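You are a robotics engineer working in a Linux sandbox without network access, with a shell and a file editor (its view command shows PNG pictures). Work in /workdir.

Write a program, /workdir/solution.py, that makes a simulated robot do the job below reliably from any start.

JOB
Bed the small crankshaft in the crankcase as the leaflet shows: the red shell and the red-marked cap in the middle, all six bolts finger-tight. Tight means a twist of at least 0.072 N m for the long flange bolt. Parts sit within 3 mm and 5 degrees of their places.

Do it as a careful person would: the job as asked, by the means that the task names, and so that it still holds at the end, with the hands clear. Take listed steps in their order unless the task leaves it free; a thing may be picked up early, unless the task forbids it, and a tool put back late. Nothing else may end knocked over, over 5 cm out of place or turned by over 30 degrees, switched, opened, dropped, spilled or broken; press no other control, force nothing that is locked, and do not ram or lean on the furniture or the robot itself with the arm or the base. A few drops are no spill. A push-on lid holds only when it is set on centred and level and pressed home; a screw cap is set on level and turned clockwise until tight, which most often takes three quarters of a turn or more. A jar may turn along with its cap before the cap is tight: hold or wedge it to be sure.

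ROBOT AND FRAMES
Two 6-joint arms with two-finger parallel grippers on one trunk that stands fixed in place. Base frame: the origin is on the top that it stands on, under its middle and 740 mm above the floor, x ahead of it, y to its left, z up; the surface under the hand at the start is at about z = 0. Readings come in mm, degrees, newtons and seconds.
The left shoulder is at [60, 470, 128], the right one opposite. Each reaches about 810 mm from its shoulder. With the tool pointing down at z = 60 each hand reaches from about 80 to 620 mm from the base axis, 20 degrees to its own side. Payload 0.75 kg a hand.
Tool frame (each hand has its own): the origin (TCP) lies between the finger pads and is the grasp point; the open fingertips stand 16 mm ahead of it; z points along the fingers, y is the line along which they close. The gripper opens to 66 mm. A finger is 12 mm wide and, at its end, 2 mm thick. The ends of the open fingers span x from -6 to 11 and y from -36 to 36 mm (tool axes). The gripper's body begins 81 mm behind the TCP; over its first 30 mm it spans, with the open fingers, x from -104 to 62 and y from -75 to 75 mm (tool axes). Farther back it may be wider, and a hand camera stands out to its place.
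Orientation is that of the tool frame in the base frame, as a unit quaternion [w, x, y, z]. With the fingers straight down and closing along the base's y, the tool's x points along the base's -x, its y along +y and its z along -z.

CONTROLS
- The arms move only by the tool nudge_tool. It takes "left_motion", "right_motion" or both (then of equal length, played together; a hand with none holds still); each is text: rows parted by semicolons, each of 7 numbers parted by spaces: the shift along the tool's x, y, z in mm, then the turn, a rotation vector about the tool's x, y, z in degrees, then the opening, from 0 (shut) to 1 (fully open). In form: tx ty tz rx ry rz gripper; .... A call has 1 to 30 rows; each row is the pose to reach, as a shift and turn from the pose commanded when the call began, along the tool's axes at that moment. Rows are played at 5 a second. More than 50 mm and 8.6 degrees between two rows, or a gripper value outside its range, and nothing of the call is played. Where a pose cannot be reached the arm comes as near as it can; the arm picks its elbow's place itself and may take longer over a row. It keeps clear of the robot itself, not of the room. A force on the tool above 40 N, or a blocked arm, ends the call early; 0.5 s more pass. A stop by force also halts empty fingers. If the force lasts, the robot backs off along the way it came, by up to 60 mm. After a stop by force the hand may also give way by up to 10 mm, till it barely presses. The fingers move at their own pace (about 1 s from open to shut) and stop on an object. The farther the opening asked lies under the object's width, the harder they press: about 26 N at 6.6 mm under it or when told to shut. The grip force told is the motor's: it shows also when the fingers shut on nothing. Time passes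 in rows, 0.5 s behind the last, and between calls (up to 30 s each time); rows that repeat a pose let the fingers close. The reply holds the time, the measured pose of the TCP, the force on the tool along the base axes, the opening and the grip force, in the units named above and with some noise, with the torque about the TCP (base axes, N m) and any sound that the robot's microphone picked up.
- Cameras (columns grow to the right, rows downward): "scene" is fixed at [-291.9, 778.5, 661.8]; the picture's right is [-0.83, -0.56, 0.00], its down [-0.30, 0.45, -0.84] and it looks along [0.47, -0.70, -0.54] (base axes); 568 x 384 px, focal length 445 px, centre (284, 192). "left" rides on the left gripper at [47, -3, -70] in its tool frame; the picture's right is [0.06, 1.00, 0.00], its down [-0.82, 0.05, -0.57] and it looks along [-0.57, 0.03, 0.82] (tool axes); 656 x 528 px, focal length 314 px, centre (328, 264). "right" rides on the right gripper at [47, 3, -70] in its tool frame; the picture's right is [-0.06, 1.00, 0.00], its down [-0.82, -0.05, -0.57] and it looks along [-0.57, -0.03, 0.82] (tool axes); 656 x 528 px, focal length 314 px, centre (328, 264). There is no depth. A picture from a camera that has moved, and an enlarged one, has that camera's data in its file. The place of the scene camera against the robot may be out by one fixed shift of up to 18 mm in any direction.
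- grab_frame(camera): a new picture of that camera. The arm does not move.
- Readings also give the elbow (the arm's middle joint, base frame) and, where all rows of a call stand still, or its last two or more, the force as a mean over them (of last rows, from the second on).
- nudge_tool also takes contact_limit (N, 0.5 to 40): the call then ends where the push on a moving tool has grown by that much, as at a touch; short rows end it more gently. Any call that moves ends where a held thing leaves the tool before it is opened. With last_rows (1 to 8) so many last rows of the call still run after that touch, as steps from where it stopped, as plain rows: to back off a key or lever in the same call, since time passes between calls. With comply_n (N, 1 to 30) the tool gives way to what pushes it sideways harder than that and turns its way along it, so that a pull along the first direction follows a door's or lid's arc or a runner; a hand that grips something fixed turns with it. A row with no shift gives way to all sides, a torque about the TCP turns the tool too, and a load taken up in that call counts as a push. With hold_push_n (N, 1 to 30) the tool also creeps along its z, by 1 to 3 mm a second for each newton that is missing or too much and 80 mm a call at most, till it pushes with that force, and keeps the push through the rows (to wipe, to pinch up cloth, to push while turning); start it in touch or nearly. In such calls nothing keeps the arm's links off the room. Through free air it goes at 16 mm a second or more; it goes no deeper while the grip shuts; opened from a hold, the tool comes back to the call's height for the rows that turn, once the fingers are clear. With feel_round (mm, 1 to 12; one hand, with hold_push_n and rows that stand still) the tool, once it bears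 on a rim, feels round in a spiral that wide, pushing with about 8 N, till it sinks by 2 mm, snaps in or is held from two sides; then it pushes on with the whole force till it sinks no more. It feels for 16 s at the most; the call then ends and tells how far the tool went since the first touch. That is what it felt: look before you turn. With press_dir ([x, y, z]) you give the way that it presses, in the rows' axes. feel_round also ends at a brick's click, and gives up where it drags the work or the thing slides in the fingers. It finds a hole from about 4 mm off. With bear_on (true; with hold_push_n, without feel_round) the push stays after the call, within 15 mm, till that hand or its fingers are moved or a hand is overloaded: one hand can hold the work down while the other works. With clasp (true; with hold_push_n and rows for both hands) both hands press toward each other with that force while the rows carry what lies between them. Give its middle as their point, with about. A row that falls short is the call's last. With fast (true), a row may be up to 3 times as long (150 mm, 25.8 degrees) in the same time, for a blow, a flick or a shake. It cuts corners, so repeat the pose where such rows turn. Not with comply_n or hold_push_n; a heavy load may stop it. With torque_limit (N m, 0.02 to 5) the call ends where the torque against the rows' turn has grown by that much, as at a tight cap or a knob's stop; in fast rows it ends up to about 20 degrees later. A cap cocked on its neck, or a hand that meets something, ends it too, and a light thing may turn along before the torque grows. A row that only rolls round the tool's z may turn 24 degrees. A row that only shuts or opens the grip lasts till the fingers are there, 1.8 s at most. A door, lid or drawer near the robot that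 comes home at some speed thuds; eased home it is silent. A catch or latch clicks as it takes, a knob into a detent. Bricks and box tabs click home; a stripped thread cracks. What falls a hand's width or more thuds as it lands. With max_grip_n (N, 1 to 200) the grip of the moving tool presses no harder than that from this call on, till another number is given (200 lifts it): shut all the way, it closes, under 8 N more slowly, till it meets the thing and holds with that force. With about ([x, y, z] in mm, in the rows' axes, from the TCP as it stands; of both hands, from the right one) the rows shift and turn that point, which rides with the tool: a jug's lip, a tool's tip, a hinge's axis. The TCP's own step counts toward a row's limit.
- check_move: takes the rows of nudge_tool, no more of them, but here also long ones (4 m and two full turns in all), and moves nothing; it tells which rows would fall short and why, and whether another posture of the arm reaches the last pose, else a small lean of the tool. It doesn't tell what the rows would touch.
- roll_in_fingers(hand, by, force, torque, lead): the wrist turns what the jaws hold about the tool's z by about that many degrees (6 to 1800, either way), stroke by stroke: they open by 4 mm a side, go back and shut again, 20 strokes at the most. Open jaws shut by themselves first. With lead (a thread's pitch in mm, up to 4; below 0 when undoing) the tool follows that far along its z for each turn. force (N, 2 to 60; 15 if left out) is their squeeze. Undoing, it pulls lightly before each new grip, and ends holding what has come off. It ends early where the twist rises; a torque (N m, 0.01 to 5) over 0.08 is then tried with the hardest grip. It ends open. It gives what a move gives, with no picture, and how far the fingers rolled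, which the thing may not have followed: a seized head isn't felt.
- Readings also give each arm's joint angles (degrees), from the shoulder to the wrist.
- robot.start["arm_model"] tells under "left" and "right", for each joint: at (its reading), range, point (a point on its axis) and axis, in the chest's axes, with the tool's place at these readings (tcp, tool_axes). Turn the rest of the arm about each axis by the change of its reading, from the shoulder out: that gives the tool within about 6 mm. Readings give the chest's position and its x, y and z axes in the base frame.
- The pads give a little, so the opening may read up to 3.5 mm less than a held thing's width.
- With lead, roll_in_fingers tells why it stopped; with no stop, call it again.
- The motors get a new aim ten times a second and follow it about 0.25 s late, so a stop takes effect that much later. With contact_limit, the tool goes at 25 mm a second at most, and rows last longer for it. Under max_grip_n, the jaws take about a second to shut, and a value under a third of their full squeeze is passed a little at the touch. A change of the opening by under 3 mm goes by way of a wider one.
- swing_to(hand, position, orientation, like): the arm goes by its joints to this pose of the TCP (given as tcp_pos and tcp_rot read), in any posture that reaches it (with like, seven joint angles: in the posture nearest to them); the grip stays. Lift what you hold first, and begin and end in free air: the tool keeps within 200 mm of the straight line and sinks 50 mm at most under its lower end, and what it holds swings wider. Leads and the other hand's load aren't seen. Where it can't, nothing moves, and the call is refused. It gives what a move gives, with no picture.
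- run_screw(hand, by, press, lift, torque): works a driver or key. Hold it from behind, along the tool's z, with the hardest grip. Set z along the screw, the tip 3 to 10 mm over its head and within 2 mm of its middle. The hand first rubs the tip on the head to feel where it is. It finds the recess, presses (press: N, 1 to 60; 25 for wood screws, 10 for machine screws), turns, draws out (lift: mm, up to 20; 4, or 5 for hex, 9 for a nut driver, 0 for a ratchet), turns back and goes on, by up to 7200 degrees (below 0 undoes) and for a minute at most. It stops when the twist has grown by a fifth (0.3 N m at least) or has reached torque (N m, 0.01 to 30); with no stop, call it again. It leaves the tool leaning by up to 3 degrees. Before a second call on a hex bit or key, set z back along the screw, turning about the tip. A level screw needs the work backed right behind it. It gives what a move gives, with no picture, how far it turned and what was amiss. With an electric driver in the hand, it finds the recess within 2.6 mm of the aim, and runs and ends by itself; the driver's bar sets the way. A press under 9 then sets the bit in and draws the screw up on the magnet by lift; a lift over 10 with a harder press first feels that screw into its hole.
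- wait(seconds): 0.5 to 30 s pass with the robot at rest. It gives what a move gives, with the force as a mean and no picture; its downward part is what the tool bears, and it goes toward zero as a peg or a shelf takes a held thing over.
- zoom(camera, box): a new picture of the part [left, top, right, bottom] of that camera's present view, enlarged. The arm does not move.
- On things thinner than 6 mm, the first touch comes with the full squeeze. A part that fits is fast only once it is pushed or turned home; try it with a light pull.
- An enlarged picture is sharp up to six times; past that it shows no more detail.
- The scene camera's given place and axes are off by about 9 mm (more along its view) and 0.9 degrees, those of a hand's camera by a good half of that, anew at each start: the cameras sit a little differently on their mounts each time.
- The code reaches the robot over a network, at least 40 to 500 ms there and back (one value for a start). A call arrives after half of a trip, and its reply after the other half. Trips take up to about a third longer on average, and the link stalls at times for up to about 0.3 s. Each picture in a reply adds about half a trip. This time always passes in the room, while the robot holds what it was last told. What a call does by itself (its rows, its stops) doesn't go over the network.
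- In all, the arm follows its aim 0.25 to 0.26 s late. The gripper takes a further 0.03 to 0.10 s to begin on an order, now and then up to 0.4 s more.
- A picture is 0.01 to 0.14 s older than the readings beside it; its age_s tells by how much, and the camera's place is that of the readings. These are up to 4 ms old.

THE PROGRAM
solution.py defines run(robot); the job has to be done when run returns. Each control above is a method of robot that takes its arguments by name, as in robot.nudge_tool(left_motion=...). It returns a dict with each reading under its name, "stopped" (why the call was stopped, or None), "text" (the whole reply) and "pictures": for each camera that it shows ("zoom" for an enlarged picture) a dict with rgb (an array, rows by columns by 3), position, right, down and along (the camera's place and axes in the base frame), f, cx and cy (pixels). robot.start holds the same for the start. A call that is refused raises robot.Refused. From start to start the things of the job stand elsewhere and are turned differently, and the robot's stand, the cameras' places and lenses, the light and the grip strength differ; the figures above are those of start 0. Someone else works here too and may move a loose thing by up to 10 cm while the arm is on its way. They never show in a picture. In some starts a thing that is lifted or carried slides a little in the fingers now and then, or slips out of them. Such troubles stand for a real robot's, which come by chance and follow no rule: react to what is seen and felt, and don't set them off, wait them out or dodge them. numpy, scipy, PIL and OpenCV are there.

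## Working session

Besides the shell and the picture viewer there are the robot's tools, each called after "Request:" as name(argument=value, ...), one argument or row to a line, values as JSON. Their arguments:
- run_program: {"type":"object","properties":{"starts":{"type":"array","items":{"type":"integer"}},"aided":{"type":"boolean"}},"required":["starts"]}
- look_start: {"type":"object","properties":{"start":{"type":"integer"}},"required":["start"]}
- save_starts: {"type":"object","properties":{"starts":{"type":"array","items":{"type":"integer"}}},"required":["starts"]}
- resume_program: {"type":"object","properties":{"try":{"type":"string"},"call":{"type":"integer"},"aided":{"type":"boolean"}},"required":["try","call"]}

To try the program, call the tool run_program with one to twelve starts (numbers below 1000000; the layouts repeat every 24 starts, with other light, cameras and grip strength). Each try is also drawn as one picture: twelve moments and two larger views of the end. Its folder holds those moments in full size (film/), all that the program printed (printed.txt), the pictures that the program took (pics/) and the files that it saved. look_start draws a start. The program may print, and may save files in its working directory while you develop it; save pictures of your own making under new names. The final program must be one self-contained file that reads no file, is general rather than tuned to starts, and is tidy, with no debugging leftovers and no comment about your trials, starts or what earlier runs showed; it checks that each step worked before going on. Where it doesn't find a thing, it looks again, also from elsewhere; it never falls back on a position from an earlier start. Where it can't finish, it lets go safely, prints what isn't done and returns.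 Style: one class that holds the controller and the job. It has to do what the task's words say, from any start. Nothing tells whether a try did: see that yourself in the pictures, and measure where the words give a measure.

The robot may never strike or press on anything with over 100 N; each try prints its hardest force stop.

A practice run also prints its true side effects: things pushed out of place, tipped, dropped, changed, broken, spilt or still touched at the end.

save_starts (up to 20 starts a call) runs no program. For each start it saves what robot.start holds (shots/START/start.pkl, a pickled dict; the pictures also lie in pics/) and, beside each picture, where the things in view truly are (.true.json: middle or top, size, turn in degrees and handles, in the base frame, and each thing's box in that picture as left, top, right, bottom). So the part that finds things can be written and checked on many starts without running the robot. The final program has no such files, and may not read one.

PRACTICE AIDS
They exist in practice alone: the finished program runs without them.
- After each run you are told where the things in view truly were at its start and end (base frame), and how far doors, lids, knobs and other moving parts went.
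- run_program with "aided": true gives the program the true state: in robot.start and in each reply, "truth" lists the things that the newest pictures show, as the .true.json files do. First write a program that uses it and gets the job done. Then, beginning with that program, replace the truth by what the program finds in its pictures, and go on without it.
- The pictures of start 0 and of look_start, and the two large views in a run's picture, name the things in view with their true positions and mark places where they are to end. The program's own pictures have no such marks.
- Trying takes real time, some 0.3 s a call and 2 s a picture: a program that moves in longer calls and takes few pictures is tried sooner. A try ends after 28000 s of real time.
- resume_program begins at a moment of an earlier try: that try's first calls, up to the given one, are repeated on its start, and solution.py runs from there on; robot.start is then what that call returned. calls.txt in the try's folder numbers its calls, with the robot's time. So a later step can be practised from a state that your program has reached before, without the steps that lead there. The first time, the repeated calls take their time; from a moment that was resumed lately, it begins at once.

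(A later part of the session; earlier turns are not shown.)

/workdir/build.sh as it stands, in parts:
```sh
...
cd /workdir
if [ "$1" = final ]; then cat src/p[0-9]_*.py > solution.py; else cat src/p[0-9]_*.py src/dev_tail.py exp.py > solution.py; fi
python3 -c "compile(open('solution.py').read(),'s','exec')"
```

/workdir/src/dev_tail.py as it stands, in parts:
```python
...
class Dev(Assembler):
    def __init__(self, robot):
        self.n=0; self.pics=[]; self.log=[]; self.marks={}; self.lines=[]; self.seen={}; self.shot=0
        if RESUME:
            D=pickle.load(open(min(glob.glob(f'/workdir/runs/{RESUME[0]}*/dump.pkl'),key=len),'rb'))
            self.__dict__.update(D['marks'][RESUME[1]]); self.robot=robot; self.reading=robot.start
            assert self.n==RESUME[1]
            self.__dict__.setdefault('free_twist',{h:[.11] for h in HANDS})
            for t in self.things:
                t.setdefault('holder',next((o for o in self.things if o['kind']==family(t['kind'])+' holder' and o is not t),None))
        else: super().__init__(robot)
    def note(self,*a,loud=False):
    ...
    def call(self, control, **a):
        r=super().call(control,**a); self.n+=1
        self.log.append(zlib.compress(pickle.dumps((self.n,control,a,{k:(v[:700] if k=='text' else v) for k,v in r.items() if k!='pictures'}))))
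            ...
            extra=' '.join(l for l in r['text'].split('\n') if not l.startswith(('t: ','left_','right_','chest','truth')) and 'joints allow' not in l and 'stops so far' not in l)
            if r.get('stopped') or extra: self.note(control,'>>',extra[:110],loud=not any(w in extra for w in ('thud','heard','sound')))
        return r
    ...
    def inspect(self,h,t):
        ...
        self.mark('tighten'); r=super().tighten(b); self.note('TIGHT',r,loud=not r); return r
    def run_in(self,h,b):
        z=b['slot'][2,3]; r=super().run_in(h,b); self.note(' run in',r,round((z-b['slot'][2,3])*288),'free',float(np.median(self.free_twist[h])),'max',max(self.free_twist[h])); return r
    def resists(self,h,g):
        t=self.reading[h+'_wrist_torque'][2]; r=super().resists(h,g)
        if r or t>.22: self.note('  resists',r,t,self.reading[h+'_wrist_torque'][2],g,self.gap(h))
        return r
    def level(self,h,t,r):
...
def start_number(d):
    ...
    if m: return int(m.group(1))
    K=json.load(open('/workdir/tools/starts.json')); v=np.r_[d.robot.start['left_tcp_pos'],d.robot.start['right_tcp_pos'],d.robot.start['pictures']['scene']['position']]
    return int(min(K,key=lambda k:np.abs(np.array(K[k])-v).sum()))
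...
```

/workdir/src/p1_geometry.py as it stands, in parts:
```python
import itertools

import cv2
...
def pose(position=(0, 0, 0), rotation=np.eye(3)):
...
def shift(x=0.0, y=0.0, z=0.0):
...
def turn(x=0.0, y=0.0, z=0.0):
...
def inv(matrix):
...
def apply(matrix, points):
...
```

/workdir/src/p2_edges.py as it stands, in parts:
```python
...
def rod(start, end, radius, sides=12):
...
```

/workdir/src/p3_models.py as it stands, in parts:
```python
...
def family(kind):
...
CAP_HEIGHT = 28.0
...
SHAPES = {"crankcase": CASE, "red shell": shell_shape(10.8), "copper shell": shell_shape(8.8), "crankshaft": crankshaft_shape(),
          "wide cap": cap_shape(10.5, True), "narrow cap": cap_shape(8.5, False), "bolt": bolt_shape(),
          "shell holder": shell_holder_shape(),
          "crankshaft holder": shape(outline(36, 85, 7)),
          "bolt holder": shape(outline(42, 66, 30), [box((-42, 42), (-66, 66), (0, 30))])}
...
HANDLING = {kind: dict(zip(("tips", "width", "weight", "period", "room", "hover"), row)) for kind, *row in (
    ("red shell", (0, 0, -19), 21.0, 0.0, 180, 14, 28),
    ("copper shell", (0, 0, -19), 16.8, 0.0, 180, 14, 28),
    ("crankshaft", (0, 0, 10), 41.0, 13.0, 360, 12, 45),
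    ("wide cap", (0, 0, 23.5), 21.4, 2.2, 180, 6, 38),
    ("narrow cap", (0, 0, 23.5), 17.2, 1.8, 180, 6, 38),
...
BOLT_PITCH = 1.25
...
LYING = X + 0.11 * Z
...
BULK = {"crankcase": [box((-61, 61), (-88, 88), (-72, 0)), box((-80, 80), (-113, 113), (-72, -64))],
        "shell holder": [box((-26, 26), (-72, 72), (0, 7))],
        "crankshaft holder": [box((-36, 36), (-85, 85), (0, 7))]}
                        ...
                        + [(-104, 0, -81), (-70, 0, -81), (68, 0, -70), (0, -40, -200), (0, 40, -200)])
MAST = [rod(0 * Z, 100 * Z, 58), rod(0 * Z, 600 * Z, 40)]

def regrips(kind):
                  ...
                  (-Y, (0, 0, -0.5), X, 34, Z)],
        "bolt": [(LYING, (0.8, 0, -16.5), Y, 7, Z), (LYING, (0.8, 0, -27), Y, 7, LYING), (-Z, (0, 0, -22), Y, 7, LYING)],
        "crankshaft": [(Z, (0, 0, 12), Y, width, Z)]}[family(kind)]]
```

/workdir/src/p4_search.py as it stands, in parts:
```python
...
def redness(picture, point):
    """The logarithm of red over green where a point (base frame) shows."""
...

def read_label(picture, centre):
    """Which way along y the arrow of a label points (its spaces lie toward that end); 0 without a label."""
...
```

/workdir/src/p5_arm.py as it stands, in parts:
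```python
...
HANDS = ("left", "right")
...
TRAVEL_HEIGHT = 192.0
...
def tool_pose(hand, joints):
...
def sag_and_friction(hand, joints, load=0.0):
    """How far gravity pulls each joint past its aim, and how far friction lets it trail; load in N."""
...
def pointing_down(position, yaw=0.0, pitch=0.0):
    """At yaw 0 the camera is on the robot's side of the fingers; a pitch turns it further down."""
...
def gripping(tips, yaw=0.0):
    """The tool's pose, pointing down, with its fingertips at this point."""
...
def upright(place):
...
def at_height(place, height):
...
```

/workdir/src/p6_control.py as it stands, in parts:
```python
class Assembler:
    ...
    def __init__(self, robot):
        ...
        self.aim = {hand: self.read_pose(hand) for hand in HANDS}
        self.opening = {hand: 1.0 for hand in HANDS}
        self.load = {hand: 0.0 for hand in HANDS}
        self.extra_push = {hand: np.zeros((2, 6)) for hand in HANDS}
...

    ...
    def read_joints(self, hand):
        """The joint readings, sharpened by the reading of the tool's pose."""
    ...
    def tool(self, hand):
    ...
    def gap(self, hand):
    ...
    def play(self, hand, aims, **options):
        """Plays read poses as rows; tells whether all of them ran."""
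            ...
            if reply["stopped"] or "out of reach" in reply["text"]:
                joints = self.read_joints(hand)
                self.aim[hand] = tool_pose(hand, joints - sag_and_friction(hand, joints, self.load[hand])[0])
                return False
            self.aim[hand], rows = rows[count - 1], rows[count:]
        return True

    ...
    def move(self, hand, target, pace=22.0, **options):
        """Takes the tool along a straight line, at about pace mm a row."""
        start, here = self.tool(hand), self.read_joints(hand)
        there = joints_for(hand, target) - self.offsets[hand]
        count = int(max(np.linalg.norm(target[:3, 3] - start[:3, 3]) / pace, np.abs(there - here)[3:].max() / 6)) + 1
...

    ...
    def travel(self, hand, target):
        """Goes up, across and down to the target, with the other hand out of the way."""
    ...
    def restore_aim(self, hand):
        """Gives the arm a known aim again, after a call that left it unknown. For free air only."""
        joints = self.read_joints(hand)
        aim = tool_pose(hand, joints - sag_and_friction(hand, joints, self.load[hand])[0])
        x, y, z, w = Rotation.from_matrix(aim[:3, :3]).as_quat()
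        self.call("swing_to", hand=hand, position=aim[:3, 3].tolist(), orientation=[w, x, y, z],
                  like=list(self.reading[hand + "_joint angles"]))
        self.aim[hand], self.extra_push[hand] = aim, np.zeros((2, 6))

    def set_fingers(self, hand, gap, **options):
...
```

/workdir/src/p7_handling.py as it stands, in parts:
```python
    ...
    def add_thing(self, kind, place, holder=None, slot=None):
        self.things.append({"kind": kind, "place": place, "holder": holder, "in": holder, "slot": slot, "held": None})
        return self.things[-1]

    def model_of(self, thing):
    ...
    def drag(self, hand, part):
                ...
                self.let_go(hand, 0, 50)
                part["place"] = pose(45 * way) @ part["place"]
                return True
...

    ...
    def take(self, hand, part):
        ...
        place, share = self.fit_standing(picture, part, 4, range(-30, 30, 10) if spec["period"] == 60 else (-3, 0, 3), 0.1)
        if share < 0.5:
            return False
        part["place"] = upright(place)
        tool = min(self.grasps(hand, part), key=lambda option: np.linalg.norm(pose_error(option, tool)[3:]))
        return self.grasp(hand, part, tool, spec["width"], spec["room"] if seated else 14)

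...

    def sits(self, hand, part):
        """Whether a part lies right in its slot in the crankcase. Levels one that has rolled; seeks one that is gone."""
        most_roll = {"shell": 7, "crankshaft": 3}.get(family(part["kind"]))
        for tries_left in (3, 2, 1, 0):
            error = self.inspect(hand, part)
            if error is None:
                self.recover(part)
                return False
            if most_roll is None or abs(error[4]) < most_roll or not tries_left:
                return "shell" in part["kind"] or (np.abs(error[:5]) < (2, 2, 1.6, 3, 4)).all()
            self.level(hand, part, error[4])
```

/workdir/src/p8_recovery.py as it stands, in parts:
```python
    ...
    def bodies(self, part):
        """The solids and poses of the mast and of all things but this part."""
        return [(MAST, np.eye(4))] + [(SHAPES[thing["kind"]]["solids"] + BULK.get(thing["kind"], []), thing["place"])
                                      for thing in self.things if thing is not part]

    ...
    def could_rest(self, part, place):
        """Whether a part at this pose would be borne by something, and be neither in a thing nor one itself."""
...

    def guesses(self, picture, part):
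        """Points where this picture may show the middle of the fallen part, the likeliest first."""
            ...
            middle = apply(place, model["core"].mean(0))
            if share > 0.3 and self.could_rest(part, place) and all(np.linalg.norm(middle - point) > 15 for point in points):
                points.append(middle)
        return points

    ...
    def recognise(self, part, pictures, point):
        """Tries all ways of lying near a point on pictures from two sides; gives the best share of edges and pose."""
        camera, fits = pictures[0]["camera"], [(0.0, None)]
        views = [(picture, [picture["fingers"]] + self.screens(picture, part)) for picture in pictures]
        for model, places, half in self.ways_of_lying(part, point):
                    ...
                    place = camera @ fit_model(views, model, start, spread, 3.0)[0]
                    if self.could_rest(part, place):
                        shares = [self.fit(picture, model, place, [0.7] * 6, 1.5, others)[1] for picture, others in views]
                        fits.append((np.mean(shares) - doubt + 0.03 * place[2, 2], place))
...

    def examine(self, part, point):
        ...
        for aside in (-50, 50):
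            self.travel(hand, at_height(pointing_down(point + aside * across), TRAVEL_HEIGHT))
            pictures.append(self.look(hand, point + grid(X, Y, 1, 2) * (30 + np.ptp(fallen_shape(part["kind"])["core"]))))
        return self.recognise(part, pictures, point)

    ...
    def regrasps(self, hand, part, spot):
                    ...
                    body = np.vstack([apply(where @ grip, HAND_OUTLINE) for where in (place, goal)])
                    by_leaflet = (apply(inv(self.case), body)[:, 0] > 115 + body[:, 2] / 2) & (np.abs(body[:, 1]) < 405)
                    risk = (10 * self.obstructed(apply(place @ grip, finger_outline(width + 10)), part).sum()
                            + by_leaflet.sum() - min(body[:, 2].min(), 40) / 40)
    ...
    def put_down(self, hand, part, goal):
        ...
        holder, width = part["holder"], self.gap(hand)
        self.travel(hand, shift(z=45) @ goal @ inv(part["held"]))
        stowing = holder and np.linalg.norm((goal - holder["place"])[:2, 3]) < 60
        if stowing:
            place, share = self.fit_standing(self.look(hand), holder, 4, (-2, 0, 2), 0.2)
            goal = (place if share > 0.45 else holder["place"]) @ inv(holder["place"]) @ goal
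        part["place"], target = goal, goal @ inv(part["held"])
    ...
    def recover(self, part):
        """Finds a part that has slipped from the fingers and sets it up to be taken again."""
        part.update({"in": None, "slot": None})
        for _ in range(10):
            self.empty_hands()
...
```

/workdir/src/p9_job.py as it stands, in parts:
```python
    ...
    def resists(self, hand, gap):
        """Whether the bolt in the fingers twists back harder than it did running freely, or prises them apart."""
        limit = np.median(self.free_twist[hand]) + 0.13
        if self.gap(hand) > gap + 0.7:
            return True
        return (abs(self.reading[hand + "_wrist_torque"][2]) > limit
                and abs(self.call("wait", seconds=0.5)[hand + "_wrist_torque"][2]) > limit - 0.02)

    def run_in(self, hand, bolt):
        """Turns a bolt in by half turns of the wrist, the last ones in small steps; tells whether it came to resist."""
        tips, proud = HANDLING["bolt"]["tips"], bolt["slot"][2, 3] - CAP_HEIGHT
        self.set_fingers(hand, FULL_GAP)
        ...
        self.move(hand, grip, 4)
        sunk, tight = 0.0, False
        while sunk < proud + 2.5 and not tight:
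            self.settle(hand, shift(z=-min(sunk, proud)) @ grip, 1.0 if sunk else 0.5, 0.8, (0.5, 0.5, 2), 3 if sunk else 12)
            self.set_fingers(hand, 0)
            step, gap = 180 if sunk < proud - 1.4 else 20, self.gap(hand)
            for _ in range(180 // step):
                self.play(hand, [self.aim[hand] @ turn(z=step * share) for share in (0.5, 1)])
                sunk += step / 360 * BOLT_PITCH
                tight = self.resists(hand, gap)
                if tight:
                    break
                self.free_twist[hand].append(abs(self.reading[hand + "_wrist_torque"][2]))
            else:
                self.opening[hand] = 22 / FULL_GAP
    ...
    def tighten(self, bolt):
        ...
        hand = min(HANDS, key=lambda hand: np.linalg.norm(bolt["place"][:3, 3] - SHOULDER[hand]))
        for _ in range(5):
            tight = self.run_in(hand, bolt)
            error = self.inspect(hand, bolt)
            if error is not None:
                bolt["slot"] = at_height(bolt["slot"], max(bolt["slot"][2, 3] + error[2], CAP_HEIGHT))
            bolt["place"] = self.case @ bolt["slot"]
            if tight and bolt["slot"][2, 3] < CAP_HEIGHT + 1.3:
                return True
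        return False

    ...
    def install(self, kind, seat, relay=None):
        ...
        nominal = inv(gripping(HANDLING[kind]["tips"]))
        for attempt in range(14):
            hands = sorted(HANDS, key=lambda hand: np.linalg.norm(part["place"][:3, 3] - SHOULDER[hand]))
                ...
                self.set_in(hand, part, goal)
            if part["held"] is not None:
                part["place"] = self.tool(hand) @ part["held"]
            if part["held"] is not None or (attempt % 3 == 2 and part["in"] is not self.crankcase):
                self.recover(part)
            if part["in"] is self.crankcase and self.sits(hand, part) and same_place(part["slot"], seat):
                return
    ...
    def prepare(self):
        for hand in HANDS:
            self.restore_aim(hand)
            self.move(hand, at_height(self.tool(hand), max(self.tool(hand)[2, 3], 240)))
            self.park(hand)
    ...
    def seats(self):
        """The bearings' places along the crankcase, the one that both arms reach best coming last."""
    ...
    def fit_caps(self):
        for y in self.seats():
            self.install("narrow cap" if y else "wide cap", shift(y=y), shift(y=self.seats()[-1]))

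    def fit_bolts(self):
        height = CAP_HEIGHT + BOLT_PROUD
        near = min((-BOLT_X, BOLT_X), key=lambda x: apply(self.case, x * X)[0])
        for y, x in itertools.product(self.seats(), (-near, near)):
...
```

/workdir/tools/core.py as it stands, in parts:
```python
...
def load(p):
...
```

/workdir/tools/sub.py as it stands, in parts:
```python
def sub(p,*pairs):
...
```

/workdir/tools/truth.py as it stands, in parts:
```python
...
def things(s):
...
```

```bash
cd /workdir && cat > /tmp/e1.py <<'EOF'
import sys; sys.path.insert(0,'/workdir/tools')
from sub import sub
sub('src/p6_control.py',
'''        self.opening = {hand: 1.0 for hand in HANDS}
''','''        self.aim_known = {hand: False for hand in HANDS}
        self.opening = {hand: 1.0 for hand in HANDS}
''',
'''                joints = self.read_joints(hand)
                self.aim[hand] = tool_pose(hand, joints - sag_and_friction(hand, joints, self.load[hand])[0])
                return False
''','''                self.aim_known[hand] = False
                self.restore_aim(hand)
                return False
''',
'''        """Takes the tool along a straight line, at about pace mm a row."""
''','''        """Takes the tool along a straight line, at about pace mm a row."""
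        self.restore_aim(hand)
''',
'''        """Gives the arm a known aim again, after a call that left it unknown. For free air only."""
        joints = self.read_joints(hand)
        aim = tool_pose(hand, joints - sag_and_friction(hand, joints, self.load[hand])[0])
        x, y, z, w = Rotation.from_matrix(aim[:3, :3]).as_quat()
        self.call("swing_to", hand=hand, position=aim[:3, 3].tolist(), orientation=[w, x, y, z],
                  like=list(self.reading[hand + "_joint angles"]))
        self.aim[hand], self.extra_push[hand] = aim, np.zeros((2, 6))
''','''        """Rows count from the arm's aim, which a stop leaves unknown: sets one that holds the arm where it is."""
        if not self.aim_known[hand]:
            joints = self.read_joints(hand)
            self.aim[hand] = tool_pose(hand, joints - sag_and_friction(hand, joints, self.load[hand])[0])
            x, y, z, w = Rotation.from_matrix(self.aim[hand][:3, :3]).as_quat().tolist()
            with contextlib.suppress(self.robot.Refused):
                self.call("swing_to", hand=hand, position=self.aim[hand][:3, 3].tolist(), orientation=[w, x, y, z],
                          like=list(self.reading[hand + "_joint angles"]))
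                self.aim_known[hand] = True
''')
sub('src/p1_geometry.py','import itertools\n','import contextlib\nimport itertools\n')
sub('src/p3_models.py','MAST = [rod(0 * Z, 100 * Z, 58), rod(0 * Z, 600 * Z, 40)]','MAST_FOOT = [rod(0 * Z, 60 * Z, 58)]',
'(LYING, (0.8, 0, -16.5), Y, 7, Z)','(LYING, (0.8, 0, -20), Y, 7, Z)')
sub('src/p8_recovery.py','[(MAST, np.eye(4))] + [(SHAPES[thing["kind"]]["solids"] + BULK.get(thing["kind"], []), thing["place"])\n                                      for thing in self.things if thing is not part]',
'[(MAST_FOOT, np.eye(4))] + [(SHAPES[thing["kind"]]["solids"] + BULK.get(thing["kind"], []), thing["place"])\n                                           for thing in self.things if thing is not part]',
'''    def guesses(self, picture, part):''','''    def toward_leaflet(self, points):
        """How far points lie beyond the crankcase's middle on the leaflet's side; 0 past the leaflet's ends."""
        return apply(inv(self.case), points)[..., 0] * (np.abs(points[..., 1]) < 420)

    def guesses(self, picture, part):''',
'''            if share > 0.3 and self.could_rest(part, place) and all(np.linalg.norm(middle - point) > 15 for point in points):
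''','''            if (share > 0.3 and self.could_rest(part, place) and self.toward_leaflet(middle) < 230
                    and all(np.linalg.norm(middle - point) > 15 for point in points)):
''',
'''            self.travel(hand, at_height(pointing_down(point + aside * across), TRAVEL_HEIGHT))
''','''            above = point + aside * across
            above -= max(self.toward_leaflet(above) - 170, 0) * self.case[:3, 0]
            self.travel(hand, at_height(pointing_down(above), TRAVEL_HEIGHT))
''',
'''                    by_leaflet = (apply(inv(self.case), body)[:, 0] > 115 + body[:, 2] / 2) & (np.abs(body[:, 1]) < 405)
''','''                    by_leaflet = self.toward_leaflet(body) > 115 + body[:, 2] / 2
''',
'''                    if self.could_rest(part, place):
                        shares''','''                    if self.could_rest(part, place) and ("cap" not in kind or place[2, 2] > -0.7
                                                         or shows_lining(pictures[1], place)):
                        shares''',
'''        camera, fits = pictures[0]["camera"], [(0.0, None)]
''','''        kind, camera, fits = part["kind"], pictures[0]["camera"], [(0.0, None)]
''',
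'''        self.travel(hand, shift(z=45) @ goal @ inv(part["held"]))
        stowing''','''        self.travel(hand, shift(z=45) @ goal @ inv(part["held"]))
        if self.gap(hand) < 3:
            part["place"] = self.tool(hand) @ part["held"]
            return
        stowing''')
sub('src/p4_search.py','''def read_label(''','''def shows_lining(picture, cap):
    """Whether the cap at this pose shows the warm colour of its shell where it would meet the journal."""
    lining, foot = (min(redness(picture, apply(cap, (x * side, 0, z))) for side in (-1, 1)) for x, z in ((10, 11.4), (33, 0)))
    return lining - foot > 0.2


def read_label(''')
sub('src/p7_handling.py',
'''                part["place"] = pose(45 * way) @ part["place"]''','''                part["place"] = pose(22 * way) @ part["place"]''',
'''        if share < 0.5:
            return False
        part["place"] = upright(place)
''','''        part["missed"] = part["missed"] + 1 if share < 0.5 else 0
        if part["missed"] > 1:
            self.recover(part)
        if share < 0.5:
            return False
        part["place"] = upright(place)
''',
'''"slot": slot, "held": None})
        return self.things[-1]''','''"slot": slot,
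                            "held": None, "missed": 0})
        return self.things[-1]''',
'''    def sits(self, hand, part):
        """Whether a part lies right in its slot in the crankcase. Levels one that has rolled; seeks one that is gone."""
        most_roll = {"shell": 7, "crankshaft": 3}.get(family(part["kind"]))
        for tries_left in (3, 2, 1, 0):
            error = self.inspect(hand, part)
            if error is None:
                self.recover(part)
                return False
            if most_roll is None or abs(error[4]) < most_roll or not tries_left:
                return "shell" in part["kind"] or (np.abs(error[:5]) < (2, 2, 1.6, 3, 4)).all()
            self.level(hand, part, error[4])
''','''    def true_up(self, hand, part):
        """Levels a part in the crankcase if it has rolled; gives the error that is left, as inspect does."""
        most_roll = {"shell": 7.5, "crankshaft": 3}.get(family(part["kind"]), np.inf)
        for tries_left in (3, 2, 1, 0):
            error = self.inspect(hand, part)
            if error is None or abs(error[4]) < most_roll or not tries_left:
                return error
            self.level(hand, part, error[4])

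    def sits(self, hand, part):
        """Whether a part lies right in its slot in the crankcase; one that is gone is sought."""
        error = self.true_up(hand, part)
        if error is None:
            self.recover(part)
            return False
        return "shell" in part["kind"] or (np.abs(error[:5]) < (2, 2, 2.5 if part["kind"] == "bolt" else 1.6, 3, 4.5)).all()
''')
sub('src/p9_job.py',
'''        limit = np.median(self.free_twist[hand]) + 0.13
        if self.gap(hand) > gap + 0.7:
            return True
        return (abs(self.reading[hand + "_wrist_torque"][2]) > limit
                and abs(self.call("wait", seconds=0.5)[hand + "_wrist_torque"][2]) > limit - 0.02)
''','''        twisted = self.reading[hand + "_wrist_torque"][2]
        if twisted > np.median(self.free_twist[hand]) + 0.125 or self.gap(hand) > gap + 0.7:
            return True
        self.free_twist[hand].append(twisted)
        return False
''',
'''    def run_in(self, hand, bolt):
        """Turns a bolt in by half turns of the wrist, the last ones in small steps; tells whether it came to resist."""
''','''    def run_in(self, hand, bolt, care):
        """Turns a bolt in by half turns of the wrist, the last care mm in small steps; tells whether it came to resist."""
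''',
'''        sunk, tight = 0.0, False
        while sunk < proud + 2.5 and not tight:
''','''        sunk, tight, gripped = 0.0, False, True
        while sunk < proud + 2.5 and gripped and not tight:
''',
'''            step, gap = 180 if sunk < proud - 1.4 else 20, self.gap(hand)
''','''            step, gap = 180 if sunk < proud - care else 20, self.gap(hand)
''',
'''                self.play(hand, [self.aim[hand] @ turn(z=step * share) for share in (0.5, 1)])
                sunk += step / 360 * BOLT_PITCH
                tight = self.resists(hand, gap)
                if tight:
                    break
                self.free_twist[hand].append(abs(self.reading[hand + "_wrist_torque"][2]))
''','''                gripped = (self.play(hand, [self.aim[hand] @ turn(z=step * share) for share in (0.5, 1)])
                           and self.gap(hand) > HANDLING["bolt"]["width"] - 1.5)
                sunk += step / 360 * BOLT_PITCH
                tight = gripped and self.resists(hand, gap)
                if tight or not gripped:
                    break
''',
'''        for _ in range(5):
            tight = self.run_in(hand, bolt)
            error = self.inspect(hand, bolt)
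            if error is not None:
                bolt["slot"] = at_height(bolt["slot"], max(bolt["slot"][2, 3] + error[2], CAP_HEIGHT))
            bolt["place"] = self.case @ bolt["slot"]
            if tight and bolt["slot"][2, 3] < CAP_HEIGHT + 1.3:
                return True
''','''        for care in (1.4, 3, 3, 3, 3):
            tight, counted = self.run_in(hand, bolt, care), bolt["slot"][2, 3] - CAP_HEIGHT
            error = self.inspect(hand, bolt)
            seen = counted if error is None else max(counted + error[2], 0)
            bolt["slot"] = at_height(bolt["slot"], CAP_HEIGHT + (counted if abs(seen - counted) < 2.2 else seen))
            bolt["place"] = self.case @ bolt["slot"]
            if tight and min(counted, seen) < 1.2 and seen < 3:
                return True
''',
'''            if part["held"] is not None:
                part["place"] = self.tool(hand) @ part["held"]
            if part["held"] is not None or (attempt % 3 == 2 and part["in"] is not self.crankcase):
                self.recover(part)
''','''            if part["held"] is not None:
                part["place"] = self.tool(hand) @ part["held"]
                self.recover(part)
''','for attempt in range(14):','for _ in range(14):',
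'''            self.restore_aim(hand)
            self.move(hand, at_height(self.tool''','''            self.move(hand, at_height(self.tool''',
'''shift(y=y), shift(y=self.seats()[-1]))
''','''shift(y=y), shift(y=self.seats()[-1]))
        hand = HANDS[int(self.case[1, 3] < 0)]
        self.travel(hand, gripping(apply(self.case, 70 * Z)))
        self.true_up(hand, next(part for part in self.things if part["kind"] == "crankshaft"))
''')
sub('src/p8_recovery.py','''part.update({"in": None, "slot": None})
        for _ in range(10):''','''part.update({"in": None, "slot": None, "missed": 0})
        for _ in range(10):''')
sub('src/dev_tail.py','''    def run_in(self,h,b):
        z=b['slot'][2,3]; r=super().run_in(h,b);''','''    def run_in(self,h,b,c):
        z=b['slot'][2,3]; r=super().run_in(h,b,c);''',
'''            for t in self.things:
''','''            self.__dict__.setdefault('aim_known',{h:False for h in HANDS})
            for t in self.things:
                t.setdefault('missed',0)
''',"if r or t>.22: self.note('  resists',r,t,self.reading[h+'_wrist_torque'][2],g,self.gap(h))","if r or t>.19: self.note('  resists',r,t,g,self.gap(h))",
"round((z-b['slot'][2,3])*288),'free',float(np.median(self.free_twist[h])),'max',max(self.free_twist[h]))","round((z-b['slot'][2,3])*288),'free',float(np.median(self.free_twist[h])),'max',max(self.free_twist[h]),loud=not r or not 2100<(z-b['slot'][2,3])*288<2300)",
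"if r.get('stopped') or extra: self.note(control,'>>',extra[:110],","if r.get('stopped') or extra: self.note('>>',extra.replace('stopped in ','')[:75],")
EOF
python3 /tmp/e1.py && ./build.sh final
grep -h "INSPECT crank" runs/039_start*/notes.txt | cut -c1-100; grep -n "MARK install bolt" runs/039_start35/notes.txt | head -1;  grep -h -E "^[0-9]+ .* (held bolt|hole)" runs/039_start*/notes.txt | cut -d' ' -f3- | sort | uniq -c | sort -k5 | awk 'NR%3==0' | head -30
```

```text
341 t655 INSPECT crankshaft [0.0 0.0 0.0] 0.79 [-0.1 -0.4 -0.3 -0.1 0.2 0.1]
272 t486 INSPECT crankshaft [0.0 0.0 0.0] 0.75 [0.2 0.2 -0.3 -0.1 -0.7 -0.0]
298 t500 INSPECT crankshaft [0.0 0.0 0.0] 0.81 [0.2 0.3 -0.2 -0.1 -0.3 -0.0]
325 t515 INSPECT crankshaft [0.0 0.0 0.0] 0.81 [-0.0 0.2 -0.2 -0.1 1.1 0.1]
260 t452 INSPECT crankshaft [0.0 0.0 0.0] 0.83 [0.2 -0.6 -0.3 -0.1 -0.1 -0.0]
263 t552 INSPECT crankshaft [0.0 0.0 0.0] 0.81 [0.2 -0.5 -0.2 -0.1 0.5 0.0]
303 t526 INSPECT crankshaft [0.0 0.0 0.0] 0.73 [-0.0 -0.5 -0.1 -0.1 0.6 -0.0]
311 t505 INSPECT crankshaft [0.0 0.0 0.0] 0.76 [0.2 -0.3 -0.2 -0.1 -0.2 0.0]
282 t514 INSPECT crankshaft [0.0 0.0 0.0] 0.81 [0.2 -0.3 -0.3 -0.1 -0.3 -0.0]
285 t460 INSPECT crankshaft [0.0 0.0 0.0] 0.82 [0.2 0.6 -0.2 -0.1 0.6 -0.0]
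121:460 t769 MARK install bolt
      1  held bolt 0.8 [-0.0 -0.1 0.0 -0.1 0.2 -0.0]
      1  held bolt 0.76 [-0.1 -0.0 -0.0 0.0 0.0 -0.0]
      1  held bolt 0.82 [-0.1 -0.4 0.9 0.0 -1.0 -0.1]
      1  held bolt 0.79 [-0.1 0.1 0.0 0.1 0.2 0.0]
      1  held bolt 0.76 [-0.2 -0.1 -0.0 -0.1 0.0 -0.0]
      1  held bolt 0.8 [-0.2 0.2 1.2 -0.0 1.8 -0.0]
      1  held bolt 0.66 [-0.3 -0.0 0.8 0.0 1.0 0.0]
      1  held bolt 0.78 [-0.3 -0.1 0.0 -0.1 -0.2 0.0]
      1  held bolt 0.68 [-0.3 0.0 -0.3 -0.0 1.3 -0.0]
      1  held bolt 0.77 [-0.4 -0.0 0.0 -0.0 0.1 -0.0]
      1  held bolt 0.78 [-0.4 0.1 0.0 0.0 -0.2 -0.0]
      1  held bolt 0.77 [-0.4 0.4 -0.4 0.0 0.5 0.1]
      1  held bolt 0.81 [-0.5 -0.0 -0.0 -0.0 0.1 0.0]
      1  held bolt 0.77 [-0.5 0.0 0.0 0.1 -0.2 -0.0]
      1  held bolt 0.8 [-0.5 0.1 -0.0 0.0 0.2 -0.0]
      1  held bolt 0.76 [-0.6 0.1 -0.0 0.1 0.1 -0.0]
      1  held bolt 0.78 [0.0 0.1 0.0 0.1 -0.2 -0.0]
      1  held bolt 0.79 [0.1 -0.1 -0.0 -0.1 0.1 0.0]
      1  held bolt 0.75 [0.1 0.0 0.0 -0.0 0.1 -0.0]
      1  held bolt 0.76 [0.2 0.1 0.0 0.1 -0.2 -0.0]
      1  held bolt 0.77 [0.3 0.4 0.2 -0.0 0.5 0.0]
      1  held bolt 0.69 [0.4 0.0 0.0 -0.0 0.1 -0.0]
      1  held bolt 0.74 [0.6 0.0 -0.0 -0.0 -0.1 -0.0]
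```

```bash
cd /workdir && ls && cat build.sh && cat exp.py && wc -l src/*.py
```

```text
build.sh
exp.py
exp0.py
exp_scatter.py
pics
runs
shots
solution.py
src
start0
tools
view
#!/bin/bash
cd /workdir
if [ "$1" = final ]; then cat src/p[0-9]_*.py > solution.py; else cat src/p[0-9]_*.py src/dev_tail.py exp.py > solution.py; fi
python3 -c "compile(open('solution.py').read(),'s','exec')"
def experiment(d):
    d.work()
   103 src/dev_tail.py
    72 src/p1_geometry.py
   197 src/p2_edges.py
   242 src/p3_models.py
   189 src/p4_search.py
   103 src/p5_arm.py
   273 src/p6_control.py
   425 src/p7_handling.py
   244 src/p8_recovery.py
   150 src/p9_job.py
  1998 total
```

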